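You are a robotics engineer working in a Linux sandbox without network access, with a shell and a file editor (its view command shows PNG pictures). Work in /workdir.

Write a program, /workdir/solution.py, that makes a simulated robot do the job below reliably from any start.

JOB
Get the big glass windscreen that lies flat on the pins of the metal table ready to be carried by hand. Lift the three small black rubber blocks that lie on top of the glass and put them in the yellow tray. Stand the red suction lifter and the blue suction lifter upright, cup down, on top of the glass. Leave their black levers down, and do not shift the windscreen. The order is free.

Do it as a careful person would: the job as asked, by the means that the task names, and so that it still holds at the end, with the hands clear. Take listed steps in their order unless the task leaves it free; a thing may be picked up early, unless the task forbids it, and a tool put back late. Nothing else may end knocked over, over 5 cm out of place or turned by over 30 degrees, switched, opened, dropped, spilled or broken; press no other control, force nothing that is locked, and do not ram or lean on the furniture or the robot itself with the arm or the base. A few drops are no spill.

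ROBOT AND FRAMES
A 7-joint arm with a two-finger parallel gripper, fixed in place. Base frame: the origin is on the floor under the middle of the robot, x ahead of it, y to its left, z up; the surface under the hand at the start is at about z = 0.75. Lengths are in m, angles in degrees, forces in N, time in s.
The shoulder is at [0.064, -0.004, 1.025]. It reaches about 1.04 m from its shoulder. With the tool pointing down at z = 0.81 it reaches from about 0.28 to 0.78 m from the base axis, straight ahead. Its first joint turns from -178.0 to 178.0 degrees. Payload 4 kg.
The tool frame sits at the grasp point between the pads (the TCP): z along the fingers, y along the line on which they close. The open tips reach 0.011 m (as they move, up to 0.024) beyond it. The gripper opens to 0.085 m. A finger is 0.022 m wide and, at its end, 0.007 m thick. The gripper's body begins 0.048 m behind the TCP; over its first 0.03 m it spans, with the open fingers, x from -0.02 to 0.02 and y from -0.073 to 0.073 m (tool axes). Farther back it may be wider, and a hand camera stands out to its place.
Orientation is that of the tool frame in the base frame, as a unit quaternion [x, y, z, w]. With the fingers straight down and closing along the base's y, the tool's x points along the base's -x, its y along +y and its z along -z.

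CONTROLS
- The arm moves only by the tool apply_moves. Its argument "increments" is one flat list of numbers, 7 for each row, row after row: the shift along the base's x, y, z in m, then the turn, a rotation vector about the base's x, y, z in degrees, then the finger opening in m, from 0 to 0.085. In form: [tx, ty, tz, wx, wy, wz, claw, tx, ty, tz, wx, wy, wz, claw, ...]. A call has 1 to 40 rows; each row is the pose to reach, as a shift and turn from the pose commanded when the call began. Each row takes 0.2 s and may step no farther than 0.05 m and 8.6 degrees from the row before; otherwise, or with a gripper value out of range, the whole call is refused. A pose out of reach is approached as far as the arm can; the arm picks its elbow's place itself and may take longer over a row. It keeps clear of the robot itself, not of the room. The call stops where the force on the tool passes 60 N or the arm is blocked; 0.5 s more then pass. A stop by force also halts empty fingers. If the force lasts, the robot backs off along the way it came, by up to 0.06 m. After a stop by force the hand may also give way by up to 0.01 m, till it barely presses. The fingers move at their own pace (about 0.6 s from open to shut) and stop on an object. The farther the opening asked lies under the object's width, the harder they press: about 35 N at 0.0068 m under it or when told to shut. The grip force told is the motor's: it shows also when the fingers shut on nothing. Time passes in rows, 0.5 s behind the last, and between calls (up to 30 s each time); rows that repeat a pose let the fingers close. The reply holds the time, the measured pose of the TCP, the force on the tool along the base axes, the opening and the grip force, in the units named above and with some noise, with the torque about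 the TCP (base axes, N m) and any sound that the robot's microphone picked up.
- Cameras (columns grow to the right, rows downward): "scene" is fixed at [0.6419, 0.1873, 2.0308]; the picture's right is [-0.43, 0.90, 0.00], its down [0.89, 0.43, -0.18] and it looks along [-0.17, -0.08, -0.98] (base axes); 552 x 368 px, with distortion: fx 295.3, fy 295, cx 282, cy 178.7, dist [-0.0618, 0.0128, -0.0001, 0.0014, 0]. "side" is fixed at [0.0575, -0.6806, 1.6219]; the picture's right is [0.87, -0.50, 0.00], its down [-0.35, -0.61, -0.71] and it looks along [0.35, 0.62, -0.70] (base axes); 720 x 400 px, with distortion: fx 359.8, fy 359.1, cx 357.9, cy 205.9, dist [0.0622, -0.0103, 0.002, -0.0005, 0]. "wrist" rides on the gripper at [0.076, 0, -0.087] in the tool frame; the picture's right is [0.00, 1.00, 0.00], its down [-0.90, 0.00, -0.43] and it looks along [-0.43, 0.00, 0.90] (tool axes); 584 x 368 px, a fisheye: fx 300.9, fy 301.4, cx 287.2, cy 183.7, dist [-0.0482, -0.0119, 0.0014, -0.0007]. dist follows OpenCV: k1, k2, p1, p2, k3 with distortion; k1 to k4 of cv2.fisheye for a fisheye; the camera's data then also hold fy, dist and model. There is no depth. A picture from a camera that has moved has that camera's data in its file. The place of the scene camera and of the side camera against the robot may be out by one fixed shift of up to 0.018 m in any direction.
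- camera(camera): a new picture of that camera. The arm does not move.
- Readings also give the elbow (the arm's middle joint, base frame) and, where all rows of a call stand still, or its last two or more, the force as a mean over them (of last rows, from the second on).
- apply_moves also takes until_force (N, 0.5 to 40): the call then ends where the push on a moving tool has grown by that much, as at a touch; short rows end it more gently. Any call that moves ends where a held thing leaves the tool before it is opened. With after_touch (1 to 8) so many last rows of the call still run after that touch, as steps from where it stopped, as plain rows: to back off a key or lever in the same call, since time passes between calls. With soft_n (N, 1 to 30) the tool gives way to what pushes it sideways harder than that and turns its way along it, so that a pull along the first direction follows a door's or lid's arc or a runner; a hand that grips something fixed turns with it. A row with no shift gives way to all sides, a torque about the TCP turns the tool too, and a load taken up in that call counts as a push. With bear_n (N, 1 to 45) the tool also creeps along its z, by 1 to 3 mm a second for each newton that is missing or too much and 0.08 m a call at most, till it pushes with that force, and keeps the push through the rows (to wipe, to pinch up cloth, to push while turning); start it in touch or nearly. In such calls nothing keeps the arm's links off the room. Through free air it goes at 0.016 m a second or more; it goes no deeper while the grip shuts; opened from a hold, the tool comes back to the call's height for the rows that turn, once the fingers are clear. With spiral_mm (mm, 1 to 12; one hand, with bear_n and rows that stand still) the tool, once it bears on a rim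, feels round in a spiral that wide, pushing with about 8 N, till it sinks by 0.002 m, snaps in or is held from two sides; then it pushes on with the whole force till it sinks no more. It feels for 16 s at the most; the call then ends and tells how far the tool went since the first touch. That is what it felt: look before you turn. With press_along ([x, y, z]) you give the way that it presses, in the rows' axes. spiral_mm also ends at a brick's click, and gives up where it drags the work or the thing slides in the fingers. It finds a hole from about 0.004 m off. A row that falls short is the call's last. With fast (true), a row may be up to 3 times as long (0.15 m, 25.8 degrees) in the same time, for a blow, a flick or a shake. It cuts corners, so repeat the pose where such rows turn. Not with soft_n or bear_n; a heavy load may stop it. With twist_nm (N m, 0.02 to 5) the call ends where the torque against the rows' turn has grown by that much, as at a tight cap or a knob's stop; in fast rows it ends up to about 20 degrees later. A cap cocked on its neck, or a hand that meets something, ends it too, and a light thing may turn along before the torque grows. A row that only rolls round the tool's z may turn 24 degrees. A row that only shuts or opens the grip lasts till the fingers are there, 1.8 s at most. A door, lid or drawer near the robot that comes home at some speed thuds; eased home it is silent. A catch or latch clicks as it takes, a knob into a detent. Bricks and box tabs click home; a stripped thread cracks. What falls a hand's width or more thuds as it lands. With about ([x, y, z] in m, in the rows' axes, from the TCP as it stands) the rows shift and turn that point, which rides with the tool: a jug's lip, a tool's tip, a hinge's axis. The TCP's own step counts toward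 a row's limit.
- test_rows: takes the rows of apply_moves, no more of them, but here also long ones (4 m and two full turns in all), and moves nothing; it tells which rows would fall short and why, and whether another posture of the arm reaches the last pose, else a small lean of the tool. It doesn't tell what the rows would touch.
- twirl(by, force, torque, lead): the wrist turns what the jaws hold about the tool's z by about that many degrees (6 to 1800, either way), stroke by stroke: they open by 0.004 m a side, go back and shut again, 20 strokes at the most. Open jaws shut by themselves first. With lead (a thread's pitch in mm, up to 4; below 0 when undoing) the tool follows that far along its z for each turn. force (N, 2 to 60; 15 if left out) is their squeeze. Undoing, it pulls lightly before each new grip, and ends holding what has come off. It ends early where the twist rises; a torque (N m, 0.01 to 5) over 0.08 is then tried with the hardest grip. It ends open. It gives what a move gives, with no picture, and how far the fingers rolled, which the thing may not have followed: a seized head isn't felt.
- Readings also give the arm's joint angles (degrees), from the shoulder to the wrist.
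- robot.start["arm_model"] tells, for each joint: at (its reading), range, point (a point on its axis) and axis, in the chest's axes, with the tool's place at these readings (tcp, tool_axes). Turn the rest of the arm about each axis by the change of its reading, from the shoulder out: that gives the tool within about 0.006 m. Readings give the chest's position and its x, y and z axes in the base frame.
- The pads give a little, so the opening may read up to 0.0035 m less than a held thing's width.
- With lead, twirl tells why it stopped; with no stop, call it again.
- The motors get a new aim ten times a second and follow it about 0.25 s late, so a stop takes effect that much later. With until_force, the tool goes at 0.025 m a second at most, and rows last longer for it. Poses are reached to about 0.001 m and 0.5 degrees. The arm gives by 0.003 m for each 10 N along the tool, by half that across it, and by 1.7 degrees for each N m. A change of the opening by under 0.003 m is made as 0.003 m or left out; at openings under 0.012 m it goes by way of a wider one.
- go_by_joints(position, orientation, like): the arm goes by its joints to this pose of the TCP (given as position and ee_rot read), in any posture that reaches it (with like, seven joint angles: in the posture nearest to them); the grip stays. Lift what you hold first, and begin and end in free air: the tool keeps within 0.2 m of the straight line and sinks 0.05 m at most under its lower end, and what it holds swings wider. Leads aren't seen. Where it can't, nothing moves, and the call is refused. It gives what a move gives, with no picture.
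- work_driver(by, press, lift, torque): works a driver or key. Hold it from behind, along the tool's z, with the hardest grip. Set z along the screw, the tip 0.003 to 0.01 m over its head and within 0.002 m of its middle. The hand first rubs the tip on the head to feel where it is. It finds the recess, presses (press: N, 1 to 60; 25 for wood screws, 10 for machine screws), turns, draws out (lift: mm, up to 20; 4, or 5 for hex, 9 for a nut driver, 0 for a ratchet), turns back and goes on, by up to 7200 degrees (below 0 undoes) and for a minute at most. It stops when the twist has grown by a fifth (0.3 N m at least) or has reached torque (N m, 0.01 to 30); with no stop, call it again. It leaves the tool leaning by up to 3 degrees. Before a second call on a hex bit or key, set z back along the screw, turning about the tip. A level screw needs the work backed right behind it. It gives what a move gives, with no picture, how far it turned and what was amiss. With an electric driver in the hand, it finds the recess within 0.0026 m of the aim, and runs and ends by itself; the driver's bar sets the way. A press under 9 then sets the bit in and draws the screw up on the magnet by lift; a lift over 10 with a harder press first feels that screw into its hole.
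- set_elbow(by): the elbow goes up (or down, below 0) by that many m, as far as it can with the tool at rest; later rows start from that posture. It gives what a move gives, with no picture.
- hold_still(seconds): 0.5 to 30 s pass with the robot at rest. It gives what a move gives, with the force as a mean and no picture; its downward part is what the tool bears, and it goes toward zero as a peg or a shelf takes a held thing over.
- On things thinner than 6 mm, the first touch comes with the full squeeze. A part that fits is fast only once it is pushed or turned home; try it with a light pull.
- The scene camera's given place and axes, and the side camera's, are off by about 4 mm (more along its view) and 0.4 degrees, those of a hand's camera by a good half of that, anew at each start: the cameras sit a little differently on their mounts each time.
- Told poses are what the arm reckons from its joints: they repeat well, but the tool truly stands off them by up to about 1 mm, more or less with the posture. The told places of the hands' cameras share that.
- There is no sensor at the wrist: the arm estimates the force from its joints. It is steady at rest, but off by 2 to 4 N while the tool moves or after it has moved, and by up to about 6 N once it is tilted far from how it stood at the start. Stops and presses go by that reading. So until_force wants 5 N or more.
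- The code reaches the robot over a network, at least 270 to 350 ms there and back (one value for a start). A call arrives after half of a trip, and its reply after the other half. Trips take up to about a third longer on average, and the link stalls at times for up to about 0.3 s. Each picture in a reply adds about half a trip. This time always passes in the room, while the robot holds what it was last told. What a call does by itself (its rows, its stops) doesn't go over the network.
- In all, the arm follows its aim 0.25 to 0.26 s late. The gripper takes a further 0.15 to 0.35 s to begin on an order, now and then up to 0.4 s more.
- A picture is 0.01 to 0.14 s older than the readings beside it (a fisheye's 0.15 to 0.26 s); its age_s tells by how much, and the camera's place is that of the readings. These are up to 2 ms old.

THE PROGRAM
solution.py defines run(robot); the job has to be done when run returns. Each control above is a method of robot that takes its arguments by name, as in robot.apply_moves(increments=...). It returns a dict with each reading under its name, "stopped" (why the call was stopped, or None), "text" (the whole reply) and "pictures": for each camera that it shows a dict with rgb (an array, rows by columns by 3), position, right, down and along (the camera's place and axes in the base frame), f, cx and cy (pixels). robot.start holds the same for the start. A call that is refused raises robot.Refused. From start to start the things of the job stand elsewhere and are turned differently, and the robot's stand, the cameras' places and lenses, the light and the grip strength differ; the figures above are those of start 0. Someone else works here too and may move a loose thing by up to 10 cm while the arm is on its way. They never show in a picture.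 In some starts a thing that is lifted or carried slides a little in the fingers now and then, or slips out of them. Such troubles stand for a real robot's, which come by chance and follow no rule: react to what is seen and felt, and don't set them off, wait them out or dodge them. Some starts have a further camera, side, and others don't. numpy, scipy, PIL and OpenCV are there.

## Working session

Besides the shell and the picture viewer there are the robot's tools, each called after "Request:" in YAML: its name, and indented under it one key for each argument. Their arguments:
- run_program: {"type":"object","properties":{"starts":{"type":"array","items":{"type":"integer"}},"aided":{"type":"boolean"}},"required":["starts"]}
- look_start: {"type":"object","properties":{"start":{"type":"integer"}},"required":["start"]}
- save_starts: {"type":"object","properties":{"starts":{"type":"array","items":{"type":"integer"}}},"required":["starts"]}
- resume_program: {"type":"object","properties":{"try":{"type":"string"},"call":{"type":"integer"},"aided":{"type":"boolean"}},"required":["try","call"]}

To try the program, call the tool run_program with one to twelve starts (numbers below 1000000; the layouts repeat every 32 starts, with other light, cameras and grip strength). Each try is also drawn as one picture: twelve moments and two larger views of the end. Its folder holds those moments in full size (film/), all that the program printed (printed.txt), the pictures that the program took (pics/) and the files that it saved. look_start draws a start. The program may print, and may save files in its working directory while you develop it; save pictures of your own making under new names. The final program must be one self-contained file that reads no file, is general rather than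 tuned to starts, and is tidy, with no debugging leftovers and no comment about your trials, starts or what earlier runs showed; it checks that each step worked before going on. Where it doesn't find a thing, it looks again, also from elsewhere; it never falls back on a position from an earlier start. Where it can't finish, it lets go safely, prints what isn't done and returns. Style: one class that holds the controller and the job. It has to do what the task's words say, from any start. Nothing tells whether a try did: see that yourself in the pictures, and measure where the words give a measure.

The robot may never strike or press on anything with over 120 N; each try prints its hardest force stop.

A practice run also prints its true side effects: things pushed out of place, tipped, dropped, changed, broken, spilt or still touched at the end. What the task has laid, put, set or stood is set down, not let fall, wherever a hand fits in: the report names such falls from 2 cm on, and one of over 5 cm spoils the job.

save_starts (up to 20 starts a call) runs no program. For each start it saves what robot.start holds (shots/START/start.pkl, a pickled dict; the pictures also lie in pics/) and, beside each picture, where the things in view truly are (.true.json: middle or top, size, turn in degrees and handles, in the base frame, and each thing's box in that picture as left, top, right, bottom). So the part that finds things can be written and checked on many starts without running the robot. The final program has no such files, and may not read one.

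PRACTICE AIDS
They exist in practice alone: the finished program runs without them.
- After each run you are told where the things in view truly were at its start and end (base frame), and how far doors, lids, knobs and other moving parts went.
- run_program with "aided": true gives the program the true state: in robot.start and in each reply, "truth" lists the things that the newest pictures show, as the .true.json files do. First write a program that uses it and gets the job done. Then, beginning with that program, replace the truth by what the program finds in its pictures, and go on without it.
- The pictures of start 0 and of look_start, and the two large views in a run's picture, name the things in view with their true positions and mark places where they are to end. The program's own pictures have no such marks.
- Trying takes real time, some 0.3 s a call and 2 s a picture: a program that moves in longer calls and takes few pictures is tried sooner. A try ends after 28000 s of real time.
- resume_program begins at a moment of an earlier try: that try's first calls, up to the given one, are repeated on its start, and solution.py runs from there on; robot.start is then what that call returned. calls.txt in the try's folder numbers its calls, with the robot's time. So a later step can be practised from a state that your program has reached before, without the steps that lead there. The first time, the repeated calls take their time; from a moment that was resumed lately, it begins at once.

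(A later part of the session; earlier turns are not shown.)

Request:
run_program:
  starts: [13,14,15,16,17,18,19,20,21,22,23,24]

```text
start 13: the program ran to its end; ended at 295 s after 112 calls; force stops 0; side effects: none; picture: runs/007_start13/film.png
truly, at the start (base frame, m): spacer block middle [0.68, 0.02, 0.982], turned -180.0 degrees; kit tray top [0.376, -0.16, 0.754], turned 92.0 degrees; spacer block middle [0.7, 0.12, 0.982], turned 180.0 degrees; spacer block middle [0.66, -0.1, 0.979], turned -180.0 degrees; suction lifter middle [0.313, 0.253, 0.798], turned 79.0 degrees; black-edged windscreen middle [1.027, 0.056, 0.937], turned -180.0 degrees; suction lifter middle [0.395, -0.576, 0.798], turned 93.0 degrees; near stop roller middle [0.544, 0.16, 0.901], turned to 0.0 degrees (shut 0.0, open 360.0); red lifter lever middle [0.34, 0.248, 0.787], turned to -0.0 degrees (shut 0.0, open 52.0)
truly, at the end (base frame, m): spacer block middle [0.342, -0.19, 0.76], turned 18.0 degrees; kit tray top [0.376, -0.16, 0.754], turned 92.0 degrees; spacer block middle [0.376, -0.133, 0.76], turned 62.0 degrees; spacer block middle [0.415, -0.186, 0.76], turned 3.0 degrees; suction lifter middle [0.789, 0.196, 1.023], turned 165.0 degrees; black-edged windscreen middle [1.027, 0.056, 0.937], turned -180.0 degrees; suction lifter middle [0.808, -0.128, 1.021], turned 76.0 degrees; far stop roller middle [0.544, -0.21, 0.901], turned to 0.0 degrees (shut 0.0, open 360.0); blue lifter lever middle [0.834, -0.134, 1.009], turned to -0.0 degrees (shut 0.0, open 52.0); near stop roller middle [0.544, 0.16, 0.901], turned to 0.0 degrees (shut 0.0, open 360.0)
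truly, parts that move: near stop roller turns from 0 (shut) to 360 (open) degrees: 0 at the start, 0 to 0 on the way, 0 at the end; red lifter lever turns from 0 (shut) to 52 (open) degrees: -0 at the start, -0 to -0 on the way, -0 at the end; far stop roller turns from 0 (shut) to 360 (open) degrees: 0 at the start, 0 to 0 on the way, 0 at the end; blue lifter lever turns from 0 (shut) to 52 (open) degrees: -0 at the start, -0 to -0 on the way, -0 at the end
Setback: the arm didn't arrive (fell short).
Done: the blocks lie in the tray and both lifters stand on the glass.

start 14: the program ran to its end; ended at 263 s after 110 calls; force stops 0; side effects: none; picture: runs/007_start14/film.png
truly, at the start (base frame, m): spacer block middle [0.63, 0.07, 0.982], turned 180.0 degrees; kit tray top [0.349, 0.186, 0.754], turned -74.0 degrees; spacer block middle [0.65, 0.17, 0.982], turned 180.0 degrees; spacer block middle [0.61, -0.05, 0.979], turned 180.0 degrees; suction lifter middle [0.341, 0.534, 0.798], turned 67.0 degrees; black-edged windscreen middle [0.977, 0.106, 0.937], turned 180.0 degrees; suction lifter middle [0.409, -0.285, 0.798], turned 0.0 degrees; far stop roller middle [0.494, -0.16, 0.901], turned to 0.0 degrees (shut 0.0, open 360.0); near stop roller middle [0.494, 0.21, 0.901], turned to 0.0 degrees (shut 0.0, open 360.0)
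truly, at the end (base frame, m): spacer block middle [0.358, 0.157, 0.76], turned -43.0 degrees; kit tray top [0.349, 0.186, 0.754], turned -74.0 degrees; spacer block middle [0.342, 0.211, 0.76], turned 77.0 degrees; spacer block middle [0.299, 0.228, 0.76], turned -28.0 degrees; suction lifter middle [0.757, 0.286, 1.021], turned -15.0 degrees; black-edged windscreen middle [0.977, 0.106, 0.937], turned 180.0 degrees; suction lifter middle [0.779, -0.079, 1.021], turned 15.0 degrees; far stop roller middle [0.494, -0.16, 0.901], turned to 0.0 degrees (shut 0.0, open 360.0); blue lifter lever middle [0.786, -0.105, 1.008], turned to -0.0 degrees (shut 0.0, open 52.0); near stop roller middle [0.494, 0.21, 0.901], turned to 0.0 degrees (shut 0.0, open 360.0); red lifter lever middle [0.75, 0.259, 1.01], turned to -0.0 degrees (shut 0.0, open 52.0)
truly, parts that move: far stop roller turns from 0 (shut) to 360 (open) degrees: 0 at the start, 0 to 0 on the way, 0 at the end; near stop roller turns from 0 (shut) to 360 (open) degrees: 0 at the start, 0 to 0 on the way, 0 at the end; blue lifter lever turns from 0 (shut) to 52 (open) degrees: -0 at the start, -0 to -0 on the way, -0 at the end; red lifter lever turns from 0 (shut) to 52 (open) degrees: -0 at the start, -0 to -0 on the way, -0 at the end
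Done: the blocks lie in the tray and both lifters stand on the glass.

start 15: the program ran to its end; ended at 272 s after 107 calls; force stops 0; side effects: none; picture: runs/007_start15/film.png
truly, at the start (base frame, m): spacer block middle [0.68, 0.07, 0.982], turned 180.0 degrees; kit tray top [0.328, -0.124, 0.754], turned -14.0 degrees; spacer block middle [0.7, 0.17, 0.982], turned 180.0 degrees; spacer block middle [0.66, -0.051, 0.979], turned 180.0 degrees; suction lifter middle [0.408, 0.082, 0.798], turned -24.0 degrees; black-edged windscreen middle [1.027, 0.106, 0.937], turned 180.0 degrees; suction lifter middle [0.435, -0.422, 0.798], turned -5.0 degrees; far stop roller middle [0.544, -0.16, 0.901], turned to 0.0 degrees (shut 0.0, open 360.0)
truly, at the end (base frame, m): spacer block middle [0.305, -0.082, 0.76], turned -74.0 degrees; kit tray top [0.328, -0.124, 0.754], turned -14.0 degrees; spacer block middle [0.35, -0.13, 0.76], turned 31.0 degrees; spacer block middle [0.288, -0.149, 0.76], turned -104.0 degrees; suction lifter middle [0.787, 0.249, 1.023], turned 45.0 degrees; black-edged windscreen middle [1.027, 0.106, 0.937], turned 180.0 degrees; suction lifter middle [0.803, -0.078, 1.021], turned 15.0 degrees; far stop roller middle [0.544, -0.16, 0.901], turned to 0.0 degrees (shut 0.0, open 360.0); blue lifter lever middle [0.81, -0.103, 1.008], turned to -0.0 degrees (shut 0.0, open 52.0); near stop roller middle [0.544, 0.21, 0.901], turned to 0.0 degrees (shut 0.0, open 360.0)
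truly, parts that move: far stop roller turns from 0 (shut) to 360 (open) degrees: 0 at the start, 0 to 0 on the way, 0 at the end; near stop roller turns from 0 (shut) to 360 (open) degrees: 0 at the start, 0 to 0 on the way, 0 at the end; red lifter lever turns from 0 (shut) to 52 (open) degrees: -0 at the start, -0 to -0 on the way, -0 at the end; blue lifter lever turns from 0 (shut) to 52 (open) degrees: -0 at the start, -0 to -0 on the way, -0 at the end
Done: the blocks lie in the tray and both lifters stand on the glass.

start 16: the program ran to its end; ended at 241 s after 105 calls; force stops 0; side effects: none; picture: runs/007_start16/film.png
truly, at the start (base frame, m): spacer block middle [0.68, 0.07, 0.982], turned 180.0 degrees; kit tray top [0.329, -0.042, 0.754], turned -154.0 degrees; spacer block middle [0.7, 0.17, 0.982], turned 180.0 degrees; spacer block middle [0.66, -0.051, 0.979], turned 180.0 degrees; suction lifter middle [0.332, 0.464, 0.798], turned -72.0 degrees; black-edged windscreen middle [1.027, 0.106, 0.937], turned 180.0 degrees; suction lifter middle [0.393, -0.384, 0.798], turned -150.0 degrees; far stop roller middle [0.544, -0.16, 0.901], turned to 0.0 degrees (shut 0.0, open 360.0); near stop roller middle [0.544, 0.21, 0.901], turned to 0.0 degrees (shut 0.0, open 360.0); kit tray middle [0.329, -0.042, 0.767], turned -154.0 degrees
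truly, at the end (base frame, m): spacer block middle [0.32, -0.085, 0.76], turned -63.0 degrees; kit tray top [0.329, -0.042, 0.754], turned -154.0 degrees; spacer block middle [0.351, -0.03, 0.76], turned 40.0 degrees; spacer block middle [0.285, -0.022, 0.76], turned -50.0 degrees; suction lifter middle [0.787, 0.248, 1.023], turned -165.0 degrees; black-edged windscreen middle [1.027, 0.106, 0.937], turned 180.0 degrees; suction lifter middle [0.806, -0.075, 1.021], turned 150.0 degrees; far stop roller middle [0.544, -0.16, 0.901], turned to 0.0 degrees (shut 0.0, open 360.0); blue lifter lever middle [0.819, -0.051, 1.01], turned to -0.0 degrees (shut 0.0, open 52.0); near stop roller middle [0.544, 0.21, 0.901], turned to 0.0 degrees (shut 0.0, open 360.0)
truly, parts that move: far stop roller turns from 0 (shut) to 360 (open) degrees: 0 at the start, 0 to 0 on the way, 0 at the end; near stop roller turns from 0 (shut) to 360 (open) degrees: 0 at the start, 0 to 0 on the way, 0 at the end; blue lifter lever turns from 0 (shut) to 52 (open) degrees: -0 at the start, -0 to -0 on the way, -0 at the end; red lifter lever turns from 0 (shut) to 52 (open) degrees: -0 at the start, -0 to -0 on the way, -0 at the end
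Done: the blocks lie in the tray and both lifters stand on the glass.

start 17: the program ran to its end; ended at 251 s after 106 calls; force stops 0; side effects: none; picture: runs/007_start17/film.png
truly, at the start (base frame, m): spacer block middle [0.63, 0.07, 0.982], turned 180.0 degrees; kit tray top [0.298, 0.159, 0.754], turned -131.0 degrees; spacer block middle [0.65, 0.17, 0.982], turned 180.0 degrees; spacer block middle [0.61, -0.05, 0.979], turned 180.0 degrees; suction lifter middle [0.315, 0.394, 0.798], turned 144.0 degrees; black-edged windscreen middle [0.977, 0.106, 0.937], turned 180.0 degrees; suction lifter middle [0.328, -0.2, 0.798], turned 45.0 degrees; far stop roller middle [0.494, -0.16, 0.901], turned to 0.0 degrees (shut 0.0, open 360.0); blue lifter lever middle [0.347, -0.219, 0.787], turned to -0.0 degrees (shut 0.0, open 52.0); near stop roller middle [0.494, 0.21, 0.901], turned to 0.0 degrees (shut 0.0, open 360.0)
truly, at the end (base frame, m): spacer block middle [0.32, 0.178, 0.76], turned -10.0 degrees; kit tray top [0.298, 0.159, 0.754], turned -131.0 degrees; spacer block middle [0.281, 0.139, 0.76], turned 79.0 degrees; spacer block middle [0.31, 0.225, 0.76], turned 5.0 degrees; suction lifter middle [0.758, 0.287, 1.021], turned 30.0 degrees; black-edged windscreen middle [0.977, 0.106, 0.937], turned 180.0 degrees; suction lifter middle [0.777, -0.077, 1.021], turned 0.0 degrees; far stop roller middle [0.494, -0.16, 0.901], turned to 0.0 degrees (shut 0.0, open 360.0); blue lifter lever middle [0.777, -0.103, 1.008], turned to -0.0 degrees (shut 0.0, open 52.0); near stop roller middle [0.494, 0.21, 0.901], turned to 0.0 degrees (shut 0.0, open 360.0)
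truly, parts that move: far stop roller turns from 0 (shut) to 360 (open) degrees: 0 at the start, 0 to 0 on the way, 0 at the end; blue lifter lever turns from 0 (shut) to 52 (open) degrees: -0 at the start, -0 to -0 on the way, -0 at the end; near stop roller turns from 0 (shut) to 360 (open) degrees: 0 at the start, 0 to 0 on the way, 0 at the end; red lifter lever turns from 0 (shut) to 52 (open) degrees: -0 at the start, -0 to -0 on the way, -0 at the end
Done: the blocks lie in the tray and both lifters stand on the glass.

start 18: the program ran to its end; ended at 240 s after 103 calls; force stops 0; side effects: none; picture: runs/007_start18/film.png
truly, at the start (base frame, m): spacer block middle [0.68, 0.12, 0.982], turned 180.0 degrees; kit tray top [0.397, -0.01, 0.754], turned 108.0 degrees; spacer block middle [0.7, 0.22, 0.982], turned 180.0 degrees; spacer block middle [0.66, -0.001, 0.979], turned 180.0 degrees; suction lifter middle [0.411, 0.224, 0.798], turned -35.0 degrees; black-edged windscreen middle [1.028, 0.156, 0.937], turned 180.0 degrees; suction lifter middle [0.491, -0.552, 0.798], turned -61.0 degrees; near stop roller middle [0.544, 0.26, 0.901], turned to 0.0 degrees (shut 0.0, open 360.0); red lifter lever middle [0.396, 0.202, 0.787], turned to -0.0 degrees (shut 0.0, open 52.0)
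truly, at the end (base frame, m): spacer block middle [0.392, 0.019, 0.76], turned 79.0 degrees; kit tray top [0.397, -0.01, 0.754], turned 108.0 degrees; spacer block middle [0.409, -0.038, 0.76], turned -71.0 degrees; spacer block middle [0.385, -0.073, 0.76], turned 64.0 degrees; suction lifter middle [0.767, 0.298, 1.023], turned 30.0 degrees; black-edged windscreen middle [1.028, 0.156, 0.937], turned 180.0 degrees; suction lifter middle [0.825, -0.026, 1.021], turned -30.0 degrees; far stop roller middle [0.544, -0.11, 0.901], turned to 0.0 degrees (shut 0.0, open 360.0); blue lifter lever middle [0.811, -0.049, 1.008], turned to -0.0 degrees (shut 0.0, open 52.0); near stop roller middle [0.544, 0.26, 0.901], turned to 0.0 degrees (shut 0.0, open 360.0); red lifter lever middle [0.781, 0.274, 1.012], turned to -0.0 degrees (shut 0.0, open 52.0)
truly, parts that move: near stop roller turns from 0 (shut) to 360 (open) degrees: 0 at the start, 0 to 0 on the way, 0 at the end; red lifter lever turns from 0 (shut) to 52 (open) degrees: -0 at the start, -0 to -0 on the way, -0 at the end; far stop roller turns from 0 (shut) to 360 (open) degrees: 0 at the start, 0 to 0 on the way, 0 at the end; blue lifter lever turns from 0 (shut) to 52 (open) degrees: -0 at the start, -0 to -0 on the way, -0 at the end
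Done: the blocks lie in the tray and both lifters stand on the glass.

start 19: the program ran to its end; ended at 260 s after 113 calls; force stops 0; side effects: none; picture: runs/007_start19/film.png
truly, at the start (base frame, m): spacer block middle [0.63, 0.12, 0.982], turned 180.0 degrees; kit tray top [0.323, 0.049, 0.754], turned -3.0 degrees; spacer block middle [0.65, 0.22, 0.982], turned 180.0 degrees; spacer block middle [0.61, 0.0, 0.979], turned 180.0 degrees; suction lifter middle [0.27, 0.435, 0.798], turned -97.0 degrees; black-edged windscreen middle [0.978, 0.156, 0.937], turned 180.0 degrees; suction lifter middle [0.249, -0.364, 0.798], turned 32.0 degrees; near stop roller middle [0.494, 0.26, 0.901], turned to 0.0 degrees (shut 0.0, open 360.0); red lifter lever middle [0.243, 0.438, 0.787], turned to -0.0 degrees (shut 0.0, open 52.0)
truly, at the end (base frame, m): spacer block middle [0.351, 0.053, 0.76], turned 57.0 degrees; kit tray top [0.323, 0.049, 0.754], turned -3.0 degrees; spacer block middle [0.296, 0.053, 0.76], turned -33.0 degrees; spacer block middle [0.326, 0.014, 0.76], turned -79.0 degrees; suction lifter middle [0.756, 0.301, 1.022], turned 165.0 degrees; black-edged windscreen middle [0.978, 0.156, 0.937], turned 180.0 degrees; suction lifter middle [0.777, -0.024, 1.021], turned -15.0 degrees; far stop roller middle [0.494, -0.11, 0.901], turned to 0.0 degrees (shut 0.0, open 360.0); blue lifter lever middle [0.77, -0.049, 1.008], turned to -0.0 degrees (shut 0.0, open 52.0); near stop roller middle [0.494, 0.26, 0.901], turned to 0.0 degrees (shut 0.0, open 360.0)
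truly, parts that move: near stop roller turns from 0 (shut) to 360 (open) degrees: 0 at the start, 0 to 0 on the way, 0 at the end; red lifter lever turns from 0 (shut) to 52 (open) degrees: -0 at the start, -0 to -0 on the way, -0 at the end; far stop roller turns from 0 (shut) to 360 (open) degrees: 0 at the start, 0 to 0 on the way, 0 at the end; blue lifter lever turns from 0 (shut) to 52 (open) degrees: -0 at the start, -0 to -0 on the way, -0 at the end
Setback: the blue lifter isn't where it was.
Done: the blocks lie in the tray and both lifters stand on the glass.

start 20: the program ran to its end; ended at 261 s after 113 calls; force stops 0; side effects: none; picture: runs/007_start20/film.png
truly, at the start (base frame, m): spacer block middle [0.63, 0.02, 0.982], turned 180.0 degrees; kit tray top [0.324, -0.243, 0.754], turned -162.0 degrees; spacer block middle [0.65, 0.12, 0.982], turned 180.0 degrees; spacer block middle [0.61, -0.1, 0.979], turned 180.0 degrees; suction lifter middle [0.35, 0.316, 0.798], turned 92.0 degrees; black-edged windscreen middle [0.977, 0.056, 0.937], turned 180.0 degrees; suction lifter middle [0.289, -0.504, 0.798], turned 95.0 degrees; near stop roller middle [0.494, 0.16, 0.901], turned to 0.0 degrees (shut 0.0, open 360.0); red lifter lever middle [0.377, 0.317, 0.787], turned to -0.0 degrees (shut 0.0, open 52.0); far stop roller middle [0.494, -0.21, 0.901], turned to 0.0 degrees (shut 0.0, open 360.0)
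truly, at the end (base frame, m): spacer block middle [0.3, -0.252, 0.76], turned -103.0 degrees; kit tray top [0.324, -0.243, 0.754], turned -162.0 degrees; spacer block middle [0.352, -0.234, 0.76], turned 33.0 degrees; spacer block middle [0.284, -0.294, 0.76], turned 63.0 degrees; suction lifter middle [0.759, 0.238, 1.021], turned 180.0 degrees; black-edged windscreen middle [0.977, 0.056, 0.937], turned 180.0 degrees; suction lifter middle [0.779, -0.126, 1.021], turned -165.0 degrees; far stop roller middle [0.494, -0.21, 0.901], turned to 0.0 degrees (shut 0.0, open 360.0); blue lifter lever middle [0.772, -0.1, 1.01], turned to -0.0 degrees (shut 0.0, open 52.0); near stop roller middle [0.494, 0.16, 0.901], turned to 0.0 degrees (shut 0.0, open 360.0)
truly, parts that move: near stop roller turns from 0 (shut) to 360 (open) degrees: 0 at the start, 0 to 0 on the way, 0 at the end; red lifter lever turns from 0 (shut) to 52 (open) degrees: -0 at the start, -0 to -0 on the way, -0 at the end; far stop roller turns from 0 (shut) to 360 (open) degrees: 0 at the start, 0 to 0 on the way, 0 at the end; blue lifter lever turns from 0 (shut) to 52 (open) degrees: -0 at the start, -0 to -0 on the way, -0 at the end
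Done: the blocks lie in the tray and both lifters stand on the glass.

start 21: the program ran to its end; ended at 256 s after 108 calls; force stops 0; side effects: none; picture: runs/007_start21/film.png
truly, at the start (base frame, m): spacer block middle [0.68, 0.12, 0.982], turned 180.0 degrees; kit tray top [0.333, 0.065, 0.754], turned 101.0 degrees; spacer block middle [0.7, 0.22, 0.982], turned 180.0 degrees; spacer block middle [0.66, -0.001, 0.979], turned 180.0 degrees; suction lifter middle [0.408, 0.365, 0.798], turned 58.0 degrees; black-edged windscreen middle [1.028, 0.156, 0.937], turned 180.0 degrees; suction lifter middle [0.344, -0.465, 0.798], turned 63.0 degrees; near stop roller middle [0.544, 0.26, 0.901], turned to 0.0 degrees (shut 0.0, open 360.0); far stop roller middle [0.544, -0.11, 0.901], turned to 0.0 degrees (shut 0.0, open 360.0); red lifter lever middle [0.431, 0.351, 0.787], turned to -0.0 degrees (shut 0.0, open 52.0); kit tray middle [0.333, 0.065, 0.767], turned 101.0 degrees
truly, at the end (base frame, m): spacer block middle [0.347, 0.014, 0.76], turned 71.0 degrees; kit tray top [0.333, 0.065, 0.754], turned 101.0 degrees; spacer block middle [0.336, 0.069, 0.76], turned 71.0 degrees; spacer block middle [0.325, 0.121, 0.76], turned -49.0 degrees; suction lifter middle [0.767, 0.301, 1.022], turned -15.0 degrees; black-edged windscreen middle [1.028, 0.156, 0.937], turned 180.0 degrees; suction lifter middle [0.826, -0.024, 1.021], turned -179.0 degrees; far stop roller middle [0.544, -0.11, 0.901], turned to 0.0 degrees (shut 0.0, open 360.0); blue lifter lever middle [0.825, 0.003, 1.01], turned to -0.0 degrees (shut 0.0, open 52.0); near stop roller middle [0.544, 0.26, 0.901], turned to 0.0 degrees (shut 0.0, open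 360.0); red lifter lever middle [0.76, 0.274, 1.012], turned to -0.0 degrees (shut 0.0, open 52.0)
truly, parts that move: near stop roller turns from 0 (shut) to 360 (open) degrees: 0 at the start, 0 to 0 on the way, 0 at the end; far stop roller turns from 0 (shut) to 360 (open) degrees: 0 at the start, 0 to 0 on the way, 0 at the end; red lifter lever turns from 0 (shut) to 52 (open) degrees: -0 at the start, -0 to -0 on the way, -0 at the end; blue lifter lever turns from 0 (shut) to 52 (open) degrees: -0 at the start, -0 to -0 on the way, -0 at the end
Done: the blocks lie in the tray and both lifters stand on the glass.

start 22: the program ran to its end; ended at 257 s after 107 calls; force stops 0; side effects: none; picture: runs/007_start22/film.png
truly, at the start (base frame, m): spacer block middle [0.63, 0.02, 0.982], turned 180.0 degrees; kit tray top [0.331, -0.314, 0.754], turned 150.0 degrees; spacer block middle [0.65, 0.12, 0.982], turned 180.0 degrees; spacer block middle [0.61, -0.1, 0.979], turned 180.0 degrees; suction lifter middle [0.365, 0.367, 0.798], turned -83.0 degrees; black-edged windscreen middle [0.977, 0.056, 0.937], turned 180.0 degrees; suction lifter middle [0.38, -0.567, 0.798], turned 138.0 degrees; near stop roller middle [0.494, 0.16, 0.901], turned to 0.0 degrees (shut 0.0, open 360.0); far stop roller middle [0.494, -0.21, 0.901], turned to 0.0 degrees (shut 0.0, open 360.0); red lifter lever middle [0.338, 0.363, 0.787], turned to -0.0 degrees (shut 0.0, open 52.0)
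truly, at the end (base frame, m): spacer block middle [0.304, -0.3, 0.76], turned -149.0 degrees; kit tray top [0.331, -0.314, 0.754], turned 150.0 degrees; spacer block middle [0.357, -0.327, 0.76], turned -16.0 degrees; spacer block middle [0.313, -0.347, 0.76], turned -105.0 degrees; suction lifter middle [0.778, 0.239, 1.021], turned -150.0 degrees; black-edged windscreen middle [0.977, 0.056, 0.937], turned 180.0 degrees; suction lifter middle [0.78, -0.123, 1.021], turned -180.0 degrees; far stop roller middle [0.494, -0.21, 0.901], turned to 0.0 degrees (shut 0.0, open 360.0); blue lifter lever middle [0.78, -0.096, 1.01], turned to -0.0 degrees (shut 0.0, open 52.0); near stop roller middle [0.494, 0.16, 0.901], turned to 0.0 degrees (shut 0.0, open 360.0)
truly, parts that move: near stop roller turns from 0 (shut) to 360 (open) degrees: 0 at the start, 0 to 0 on the way, 0 at the end; far stop roller turns from 0 (shut) to 360 (open) degrees: 0 at the start, 0 to 0 on the way, 0 at the end; red lifter lever turns from 0 (shut) to 52 (open) degrees: -0 at the start, -0 to -0 on the way, -0 at the end; blue lifter lever turns from 0 (shut) to 52 (open) degrees: -0 at the start, -0 to -0 on the way, -0 at the end
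Done: the blocks lie in the tray and both lifters stand on the glass.

start 23: the program ran to its end; ended at 236 s after 102 calls; force stops 0; side effects: none; picture: runs/007_start23/film.png
truly, at the start (base frame, m): spacer block middle [0.63, 0.07, 0.982], turned 180.0 degrees; kit tray top [0.309, 0.046, 0.754], turned -5.0 degrees; spacer block middle [0.65, 0.17, 0.982], turned 180.0 degrees; spacer block middle [0.61, -0.05, 0.979], turned 180.0 degrees; suction lifter middle [0.384, 0.45, 0.798], turned 145.0 degrees; black-edged windscreen middle [0.977, 0.106, 0.937], turned 180.0 degrees; suction lifter middle [0.257, -0.15, 0.798], turned 81.0 degrees; far stop roller middle [0.494, -0.16, 0.901], turned to 0.0 degrees (shut 0.0, open 360.0); near stop roller middle [0.494, 0.21, 0.901], turned to 0.0 degrees (shut 0.0, open 360.0); kit tray middle [0.309, 0.046, 0.767], turned -5.0 degrees; blue lifter lever middle [0.284, -0.154, 0.787], turned to -0.0 degrees (shut 0.0, open 52.0)
truly, at the end (base frame, m): spacer block middle [0.335, 0.044, 0.76], turned 55.0 degrees; kit tray top [0.309, 0.046, 0.754], turned -5.0 degrees; spacer block middle [0.279, 0.05, 0.76], turned -35.0 degrees; spacer block middle [0.358, 0.005, 0.76], turned 40.0 degrees; suction lifter middle [0.755, 0.291, 1.021], turned -134.0 degrees; black-edged windscreen middle [0.977, 0.106, 0.937], turned 180.0 degrees; suction lifter middle [0.774, -0.075, 1.021], turned 0.0 degrees; far stop roller middle [0.494, -0.16, 0.901], turned to 0.0 degrees (shut 0.0, open 360.0); blue lifter lever middle [0.774, -0.101, 1.008], turned to -0.0 degrees (shut 0.0, open 52.0); near stop roller middle [0.494, 0.21, 0.901], turned to 0.0 degrees (shut 0.0, open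 360.0)
truly, parts that move: far stop roller turns from 0 (shut) to 360 (open) degrees: 0 at the start, 0 to 0 on the way, 0 at the end; near stop roller turns from 0 (shut) to 360 (open) degrees: 0 at the start, 0 to 0 on the way, 0 at the end; blue lifter lever turns from 0 (shut) to 52 (open) degrees: -0 at the start, -0 to -0 on the way, -0 at the end; red lifter lever turns from 0 (shut) to 52 (open) degrees: -0 at the start, -0 to -0 on the way, -0 at the end
Done: the blocks lie in the tray and both lifters stand on the glass.

start 24: the program ran to its end; ended at 244 s after 104 calls; force stops 0; side effects: none; picture: runs/007_start24/film.png
truly, at the start (base frame, m): spacer block middle [0.63, 0.02, 0.982], turned 180.0 degrees; kit tray top [0.332, -0.162, 0.754], turned -13.0 degrees; spacer block middle [0.65, 0.12, 0.982], turned 180.0 degrees; spacer block middle [0.61, -0.1, 0.979], turned 180.0 degrees; suction lifter middle [0.277, 0.282, 0.798], turned -26.0 degrees; black-edged windscreen middle [0.977, 0.056, 0.937], turned 180.0 degrees; suction lifter middle [0.44, -0.58, 0.798], turned -37.0 degrees; far stop roller middle [0.494, -0.21, 0.901], turned to 0.0 degrees (shut 0.0, open 360.0); near stop roller middle [0.494, 0.16, 0.901], turned to 0.0 degrees (shut 0.0, open 360.0); kit tray middle [0.332, -0.162, 0.767], turned -13.0 degrees
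truly, at the end (base frame, m): spacer block middle [0.357, -0.17, 0.76], turned -73.0 degrees; kit tray top [0.332, -0.162, 0.754], turned -13.0 degrees; spacer block middle [0.302, -0.157, 0.76], turned 17.0 degrees; spacer block middle [0.394, -0.141, 0.76], turned 32.0 degrees; suction lifter middle [0.777, 0.237, 1.021], turned 15.0 degrees; black-edged windscreen middle [0.977, 0.056, 0.937], turned 180.0 degrees; suction lifter middle [0.78, -0.128, 1.021], turned -60.0 degrees; far stop roller middle [0.494, -0.21, 0.901], turned to 0.0 degrees (shut 0.0, open 360.0); blue lifter lever middle [0.757, -0.141, 1.009], turned to -0.0 degrees (shut 0.0, open 52.0); near stop roller middle [0.494, 0.16, 0.901], turned to 0.0 degrees (shut 0.0, open 360.0)
truly, parts that move: far stop roller turns from 0 (shut) to 360 (open) degrees: 0 at the start, 0 to 0 on the way, 0 at the end; near stop roller turns from 0 (shut) to 360 (open) degrees: 0 at the start, 0 to 0 on the way, 0 at the end; blue lifter lever turns from 0 (shut) to 52 (open) degrees: -0 at the start, -0 to -0 on the way, -0 at the end; red lifter lever turns from 0 (shut) to 52 (open) degrees: -0 at the start, -0 to -0 on the way, -0 at the end
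Done: the blocks lie in the tray and both lifters stand on the glass.
```

```bash
cd /workdir && wc -l src.py && sed -n 1,330p src.py
```

```text
916 src.py
"""Move the rubber blocks from the windscreen into the tray and stand both suction lifters on the glass.

Poses are 4 x 4 matrices in the base frame; lengths are in m and angles in degrees.
"""
from itertools import product

import cv2
import numpy as np
from scipy.optimize import minimize
from scipy.spatial.transform import Rotation

# The workstation, in the windscreen's frame: origin on the floor under its middle, x away from the robot.
TABLE_Z = 0.75
TABLE_X, TABLE_Y = (-0.80, 0.45), (-1.05, 1.0)
GLASS_Z, GLASS_SAG = 0.977, 0.13            # its top lies at GLASS_Z - GLASS_SAG * y ** 2
GLASS_HALF, GLASS_BAND = (0.44, 0.757), 0.085
ROLLERS, ROLLER_RADIUS = ((-0.483, 0.104), (-0.483, -0.266)), 0.032
POSTS, POST_HALF = ((-0.484, 0.563), (-0.484, -0.525)), (0.031, 0.025)
RAIL, RAIL_HALF, RAIL_Z = (-0.483, -0.065), (0.03, 0.275), 0.805
STOPS_Z = 0.989                             # top of the rollers and the posts

# The loose things; each has its origin under its middle.
BLOCK_COUNT, BLOCK_SIZE = 3, (0.035, 0.018, 0.012)
TRAY_HALF, TRAY_RIM, TRAY_FLOOR = (0.1, 0.08), 0.035, 0.004
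CUP_RADIUS, BAR_HEIGHT, BAR_RADIUS, BAR_HALF = 0.059, 0.086, 0.011, 0.057
LIFTERS = ("red", "blue")
HUES = {"red": 5.0, "blue": 222.0, "tray": 44.0}

# The robot.
COLUMN_RADIUS = 0.07
FINGERS_DOWN = np.diag([1.0, -1.0, -1.0, 1.0])
LENS = np.array([0.076, 0.0, -0.087])
SIGHT_PITCH, SIGHT_HALF = 12.0, (42.0, 16.0)    # the part of the hand camera's view that the fingers leave free
FULL_OPENING, TOUCH_N = 0.085, 7.0
LIFT, HOVER, FREE_Z = 0.03, 0.05, 1.2           # first lift, height of the last look at a place, height of free air
TRIES, ROUNDS = 8, 3
UP = np.array([0.0, 0.0, 1.0])


class WindscreenJob:
    def __init__(self, robot):
        self.robot = robot
        self.setbacks = (RuntimeError, LookupError, robot.Refused)
        self.reading = robot.start
        self.grip = FULL_OPENING
        self.held = None                    # name of the thing in the fingers
        self.load = None                    # balls (x, y, z, radius) round it, in the tool frame
        self.glass = None
        self.things = {}                    # last seen poses of the tray and the lifters
        self.blocks = {"glass": [], "table": [], "tray": []}
        self.lost_block = None              # where a block that slipped out of the fingers is likely to lie
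        self.bias = np.zeros(2)             # the way the hand prefers to lean, so that a retry looks from elsewhere
        arm = robot.start["arm_model"]
        links = np.array([arm["point"][1], arm["point"][3], arm["point"][5], arm["tcp"]])
        self.links = np.linalg.norm(np.diff(links, axis=0), axis=1)
        self.shoulder = np.array(robot.start["chest position"]) + [*arm["point"][0][:2], links[0, 2]]

    # ------------------------------------------------------------------ geometry

    @staticmethod
    def frame(position=(0.0, 0.0, 0.0), yaw=0.0, tilt=(0.0, 0.0)):
        """A pose that is turned by yaw about the vertical and then tilted about its own x and y."""
        pose = np.eye(4)
        turn = Rotation.from_rotvec([0.0, 0.0, yaw], degrees=True)
        pose[:3, :3] = (turn * Rotation.from_rotvec([*tilt, 0.0], degrees=True)).as_matrix()
        pose[:3, 3] = position
        return pose

    @staticmethod
    def shifted(pose, shift):
        pose = pose.copy()
        pose[..., :3, 3] += shift
        return pose

    def backed(self, pose, distance):
        """A tool pose drawn back along its fingers."""
        return self.shifted(pose, -distance * pose[..., :3, 2])

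    @staticmethod
    def outward(pose, points):
        """Points given in a pose's frame, in the base frame."""
        return np.asarray(points) @ pose[:3, :3].T + pose[:3, 3]

    @staticmethod
    def inward(pose, points):
        """Points given in the base frame, in a pose's frame."""
        return (np.asarray(points) - pose[:3, 3]) @ pose[:3, :3]

    @staticmethod
    def gap(a, b):
        """Distance and angle between two poses."""
        cosine = (np.trace(a[:3, :3].T @ b[:3, :3]) - 1) / 2
        return np.linalg.norm(a[:3, 3] - b[:3, 3]), np.degrees(np.arccos(np.clip(cosine, -1, 1)))

    @staticmethod
    def corners(xs, ys, zs):
        return np.array(list(product(xs, ys, zs)), float)

    @staticmethod
    def ring(radius, z, count=24):
        angle = np.linspace(0, 2 * np.pi, count, endpoint=False)
        return np.c_[radius * np.cos(angle), radius * np.sin(angle), np.full(count, z)]

    def on_glass(self, x, y, yaw=0.0):
        """The pose of a thing that rests on the curved glass at (x, y) of the windscreen's frame."""
        slope = -np.degrees(np.arctan(2 * GLASS_SAG * y))
        return self.glass @ self.frame((x, y, GLASS_Z - GLASS_SAG * y * y), 0.0, (slope, 0.0)) @ self.frame(yaw=yaw)

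    def resting(self, surface, x, y, yaw=0.0):
        """The pose of a thing that rests on a surface at (x, y) of the base frame."""
        if surface == "glass":
            return self.on_glass(*self.inward(self.glass, (x, y, 0.0))[:2], yaw)
        return self.frame((x, y, TABLE_Z + (TRAY_FLOOR if surface == "tray" else 0.0)), yaw)

    def covers(self, surface, point):
        """Whether a surface extends to the point, as seen from above."""
        if surface == "tray":
            return "tray" in self.things and all(abs(self.inward(self.things["tray"], point)[:2]) < TRAY_HALF)
        x, y, _ = self.inward(self.glass, point)
        if surface == "glass":
            return abs(x) < GLASS_HALF[0] and abs(y) < GLASS_HALF[1]
        return TABLE_X[0] < x < TABLE_X[1] and TABLE_Y[0] < y < TABLE_Y[1]

    # ------------------------------------------------------------------ shapes, as lists of (convex part, shade)

    def lifter_shape(self):
        cup = np.r_[self.ring(0.058, 0.006), self.ring(0.056, 0.012), self.ring(0.04, 0.024), self.ring(0.02, 0.029)]
        lever = self.corners((-0.0135, 0.0135), (-0.078, 0.008), (0.035, 0.042))
        post = np.r_[self.corners((0.036, 0.053), (-0.011, 0.011), (0.015,)),
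                     self.corners((0.044, 0.056), (-0.009, 0.009), (BAR_HEIGHT,))]
        bar = np.r_[self.ring(BAR_RADIUS, -BAR_HALF, 12), self.ring(BAR_RADIUS, BAR_HALF, 12)][:, ::-1]
        return [(cup, 255), (lever, 0), (post, 255), (post * (-1, 1, 1), 255), (bar + BAR_HEIGHT * UP, 255)]

    def tray_shape(self):
        edge = np.linspace(-0.93, 0.93, 9)
        rim = np.r_[self.corners(edge, (-1, 1), (1,)), self.corners((-1, 1), edge, (1,))] * (*TRAY_HALF, TRAY_RIM)
        return [(np.r_[rim, rim * (0.97, 0.97, 0.0)], 255)]

    def block_shape(self, size):
        return [(self.corners((-0.5, 0.5), (-0.5, 0.5), (0, 1)) * size, 255)]

    @staticmethod
    def tip_reach(opening):
        """How far the fingertips stand out beyond the TCP."""
        return 0.024 - 0.013 * (opening / FULL_OPENING) ** 2

    def hand_shape(self, opening):
        half, tip = opening / 2, self.tip_reach(opening)
        pad = np.r_[self.corners((-0.013, 0.013), (half - 0.002, half + 0.01), (tip + 0.002,)),
                    self.corners((-0.015, 0.015), (half - 0.002, half + 0.02), (tip - 0.04,))]
        links = np.r_[self.corners((-0.02, 0.02), (half - 0.002, half + 0.036), (tip - 0.036,)),
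                      self.corners((-0.024, 0.024), (0.0, 0.076), (-0.075,))]
        return [(part * (1, side, 1), 255) for part in (pad, links) for side in (-1, 1)]

    # ------------------------------------------------------------------ pictures

    @staticmethod
    def project(pic, points):
        """Pixels of base-frame points; far outside the picture where the lens doesn't show them."""
        x, y, z = np.moveaxis((points - pic["position"]) @ np.array([pic["right"], pic["down"], pic["along"]]).T, -1, 0)
        k = np.asarray(pic.get("dist", np.zeros(5)))
        across = np.hypot(x, y) + 1e-9
        angle = np.minimum(np.arctan2(across, z), 1.15)
        if pic.get("model") == "fisheye":
            scale = angle * np.polyval([*k[3::-1], 1.0], angle ** 2) / across
            u, v = x * scale, y * scale
        else:
            x, y = x * np.tan(angle) / across, y * np.tan(angle) / across
            r2 = x * x + y * y
            scale = np.polyval([k[4], k[1], k[0], 1.0], r2)
            u = x * scale + 2 * k[2] * x * y + k[3] * (r2 + 2 * x * x)
            v = y * scale + 2 * k[3] * x * y + k[2] * (r2 + 2 * y * y)
        return np.stack([pic["f"] * u + pic["cx"], pic.get("fy", pic["f"]) * v + pic["cy"]], -1)

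    def hit(self, pic, pixel, surface, height):
        """Where a pixel's ray passes at a height over a surface, or None if the surface isn't there."""
        lens = np.array([[pic["f"], 0, pic["cx"]], [0, pic.get("fy", pic["f"]), pic["cy"]], [0, 0, 1.0]])
        undistort = cv2.fisheye.undistortPoints if pic.get("model") == "fisheye" else cv2.undistortPoints
        u, v = undistort(np.array([[pixel]], float), lens, np.asarray(pic.get("dist", np.zeros(5)), float)).ravel()
        ray = u * pic["right"] + v * pic["down"] + pic["along"]
        point = self.glass[:3, 3]
        for _ in range(3):
            drop = self.resting(surface, *point[:2])[2, 3] + height - pic["position"][2]
            if drop >= 0 or ray[2] > -0.2:
                return None
            point = pic["position"] + ray * drop / ray[2]
        return point if self.covers(surface, point) else None

    def draw(self, pic, shape, pose, box):
        """The shaded outline of a shape within box (left, top, width, height), from 0 to 1."""
        canvas = np.zeros((2 * box[3], 2 * box[2]), np.uint8)
        for part, shade in shape:
            pixels = (self.project(pic, self.outward(pose, part)) - box[:2]) * 2 + 0.5
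            cv2.fillConvexPoly(canvas, cv2.convexHull(np.round(pixels * 16).astype(np.int32)), shade, cv2.LINE_8, 4)
        return cv2.resize(canvas, tuple(box[2:]), interpolation=cv2.INTER_AREA) / np.float32(255)

    def prepare(self, pic):
        """Adds the pixels' hue, saturation and value to a picture, and which of them the hand leaves open."""
        pic = dict(pic)
        for key in ("position", "right", "down", "along"):
            pic[key] = np.asarray(pic[key], float)
        pic["hsv"] = cv2.cvtColor(cv2.GaussianBlur(np.float32(pic["rgb"]), (0, 0), 0.6), cv2.COLOR_RGB2HSV)
        height, width = pic["hsv"].shape[:2]
        pic["open"] = np.ones((height, width), np.float32)
        if np.linalg.norm(pic["position"] - self.pose[:3, 3]) < 0.15:
            hand = self.draw(pic, self.hand_shape(self.reading["opening"]), self.pose, np.array([0, 0, width, height]))
            rows, columns = np.indices((height, width))
            pic["open"][(hand > 0) | (np.hypot(columns - pic["cx"], rows - pic["cy"]) > 0.48 * width)] = 0
        return pic

    def picture(self, camera="wrist"):
        return self.prepare(self.robot.camera(camera=camera)["pictures"][camera])

    @staticmethod
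    def overlap(drawn, seen, visible):
        """How well two masks agree where they are visible, from 0 to 1."""
        return 2 * np.sum(visible * drawn * seen) / (np.sum(visible * (drawn ** 2 + seen ** 2)) + 1e-6)

    def match(self, pic, seen, shape, rest, guesses):
        """Fits a shape's outline to the seen pixels. rest(x, y, yaw) gives its pose, guesses are such triples.

        Returns the pose, the overlap (0 to 1) and the share of the outline that is in view.
        """
        outline = np.concatenate([self.project(pic, self.outward(rest(*guess), part))
                                  for guess in guesses for part, _ in shape])
        low, high = outline.min(0), outline.max(0)
        border = 0.15 * max(high - low) + 3
        box = np.r_[low - border, high - low + 2 * border].astype(int)
        crop = np.float32([[1, 0, -box[0]], [0, 1, -box[1]]])
        seen, visible = (cv2.warpAffine(image, crop, tuple(box[2:])) for image in (seen, pic["open"]))

        def misfit(place):
            return 1 - self.overlap(self.draw(pic, shape, rest(*place), box), seen, visible)

        stride = 0.08 * np.ptp(shape[0][0], axis=0).max()
        best = min((minimize(misfit, guess, method="Nelder-Mead", options={
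            "initial_simplex": np.vstack([guess, guess + np.diag([stride, stride, 10.0])]),
            "xatol": 0.2, "fatol": 1e-4, "maxfev": 140}) for guess in sorted(np.array(guesses), key=misfit)[:2]),
            key=lambda result: result.fun)
        drawn = self.draw(pic, shape, rest(*best.x), box)
        return rest(*best.x), 1 - best.fun, np.sum(drawn * visible) / (np.sum(drawn) + 1e-6)

    # ------------------------------------------------------------------ finding things

    def glass_marks(self, gap):
        """Pairs of points, the first one brighter, across the edges of the glass's rim, the rollers and the posts."""
        pairs = []
        for y in np.linspace(-0.66, 0.66, 34):
            z = GLASS_Z - GLASS_SAG * y * y
            pairs.append(((-GLASS_HALF[0], y, z), (-1, 0, 0)))
            pairs.append(((GLASS_BAND - GLASS_HALF[0], y, z), (1, 0, 0)))
        for centre, way in product(ROLLERS, self.ring(1.0, 0.0, 20)):
            pairs.append((np.r_[centre, STOPS_Z] + ROLLER_RADIUS * way, way))
        for centre, side, along in product(POSTS, (-1, 1), np.linspace(-0.7, 0.7, 3)):
            pairs.append(((centre[0] + 0.013 * along, centre[1] + side * POST_HALF[1], STOPS_Z), (0, side, 0)))
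            pairs.append(((centre[0] + 0.013 * side, centre[1] + along * POST_HALF[1], STOPS_Z), (side, 0, 0)))
        for x, side in product(np.linspace(-0.38, -0.1, 8), (-1, 1)):
            y = GLASS_HALF[1] - 0.065 * (x + GLASS_HALF[0])
            pairs.append(((x, side * y, GLASS_Z - GLASS_SAG * y * y), (0, side, 0)))
        edges, ways = np.array(pairs, float).transpose(1, 0, 2)
        return np.stack([edges - gap * ways, edges + gap * ways])

    def glass_scores(self, pics, places, gap):
        """How well the windscreen's edges show in the pictures for each (x, y, yaw): 1 at best."""
        marks = self.glass_marks(gap)
        spots = (marks[..., 0] + 1j * marks[..., 1]) * np.exp(1j * np.radians(places[:, 2, None, None]))
        spots += (places[:, 0] + 1j * places[:, 1])[:, None, None]
        points = np.stack([spots.real, spots.imag, np.broadcast_to(marks[..., 2], spots.shape)], -1)
        total, count = 0.0, 0.0
        for pic in pics:
            pale = np.where(pic["open"] > 0, pic["hsv"][..., 2] * (1 - pic["hsv"][..., 1]), np.nan)
            pixels = np.float32(self.project(pic, points)).reshape(len(places), -1, 2)
            values = cv2.remap(pale, pixels, None, cv2.INTER_LINEAR, borderValue=np.nan).reshape(spots.shape)
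            contrast = np.tanh((values[:, 0] - values[:, 1]) / 25)
            total, count = total + np.nansum(contrast, 1), count + np.isfinite(contrast).sum(1)
        return total / (count + 30)

    def find_glass(self, pics):
        """The windscreen's pose from hand camera pictures, or None."""
        best = np.array([1.0, 0.0, 0.0])
        for spans, steps, gap in (((0.24, 0.39, 6), (0.015, 0.015, 3), 0.012),
                                  ((0.02, 0.032, 3), (0.004, 0.004, 0.75), 0.006),
                                  ((0.005, 0.005, 0.6), (0.001, 0.001, 0.2), 0.003)):
            places = best + self.corners(*(np.arange(-s, s + d / 2, d) for s, d in zip(spans, steps)))
            scores = np.concatenate([self.glass_scores(pics, part, gap) for part in np.array_split(places, 8)])
            best = places[scores.argmax()]
        return self.frame((*best[:2], 0.0), best[2]) if scores.max() > 0.4 else None

    @staticmethod
    def blobs(mask, least):
        """(mask, middle pixel) of each patch of at least so many pixels, the largest first."""
        _, labels, stats, middles = cv2.connectedComponentsWithStats(np.uint8(mask))
        order = 1 + np.argsort(-stats[1:, cv2.CC_STAT_AREA])
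        return [(labels == i, middles[i]) for i in order if stats[i, cv2.CC_STAT_AREA] >= least]

    @staticmethod
    def coloured(pic, name):
        """How much each pixel has the colour of the tray or a lifter, from 0 to 1."""
        hue, saturation, value = np.moveaxis(pic["hsv"], -1, 0)
        fits = (abs((hue - HUES[name] + 180) % 360 - 180) < 20) & (value > 35)
        return np.float32(fits * np.clip((saturation - (0.5 if name == "tray" else 0.35)) / 0.2, 0, 1))

    def find(self, pic, name):
        """The pose of the tray or a lifter in a picture, or None; what is found is remembered."""
        seen = self.coloured(pic, name) * pic["open"]
        if name == "tray":
            shape, surfaces, yaws = self.tray_shape(), ("table",), range(0, 180, 20)
        else:
            shape, surfaces, yaws = self.lifter_shape(), ("table", "glass"), range(0, 360, 20)
        fits = []
        patches = self.blobs(cv2.dilate(seen, np.ones((5, 5))) > 0.5, 150)[:4]
        for (_, middle), surface in product(patches, surfaces):
            point = self.hit(pic, middle, surface, 0.03)
            if point is not None:
                fits.append(self.match(pic, seen, shape, lambda *place: self.resting(surface, *place),
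                                       [(*point[:2], yaw) for yaw in yaws]))
        fits = [fit for fit in fits if fit[1] > 0.88 and fit[2] > 0.75]
        if not fits:
            return None
        self.things[name] = max(fits, key=lambda fit: fit[1])[0]
        return self.things[name]

    def find_blocks(self, pic, surface):
        """The poses of the blocks that lie on a surface, with x along their longer side; they are remembered."""
        value = pic["hsv"][..., 2]
        distance = pic["position"][2] - (GLASS_Z if surface == "glass" else TABLE_Z)
        span = int(0.045 * pic["f"] / max(distance, 0.1)) | 1
        ground = cv2.morphologyEx(value, cv2.MORPH_CLOSE, np.ones((span, span)))
        dark = np.clip((0.75 - value / (ground + 1)) / 0.3, 0, 1) * pic["open"]
        lifters = cv2.dilate(sum(self.coloured(pic, name) for name in LIFTERS), np.ones((5, 5))) > 0.9
```

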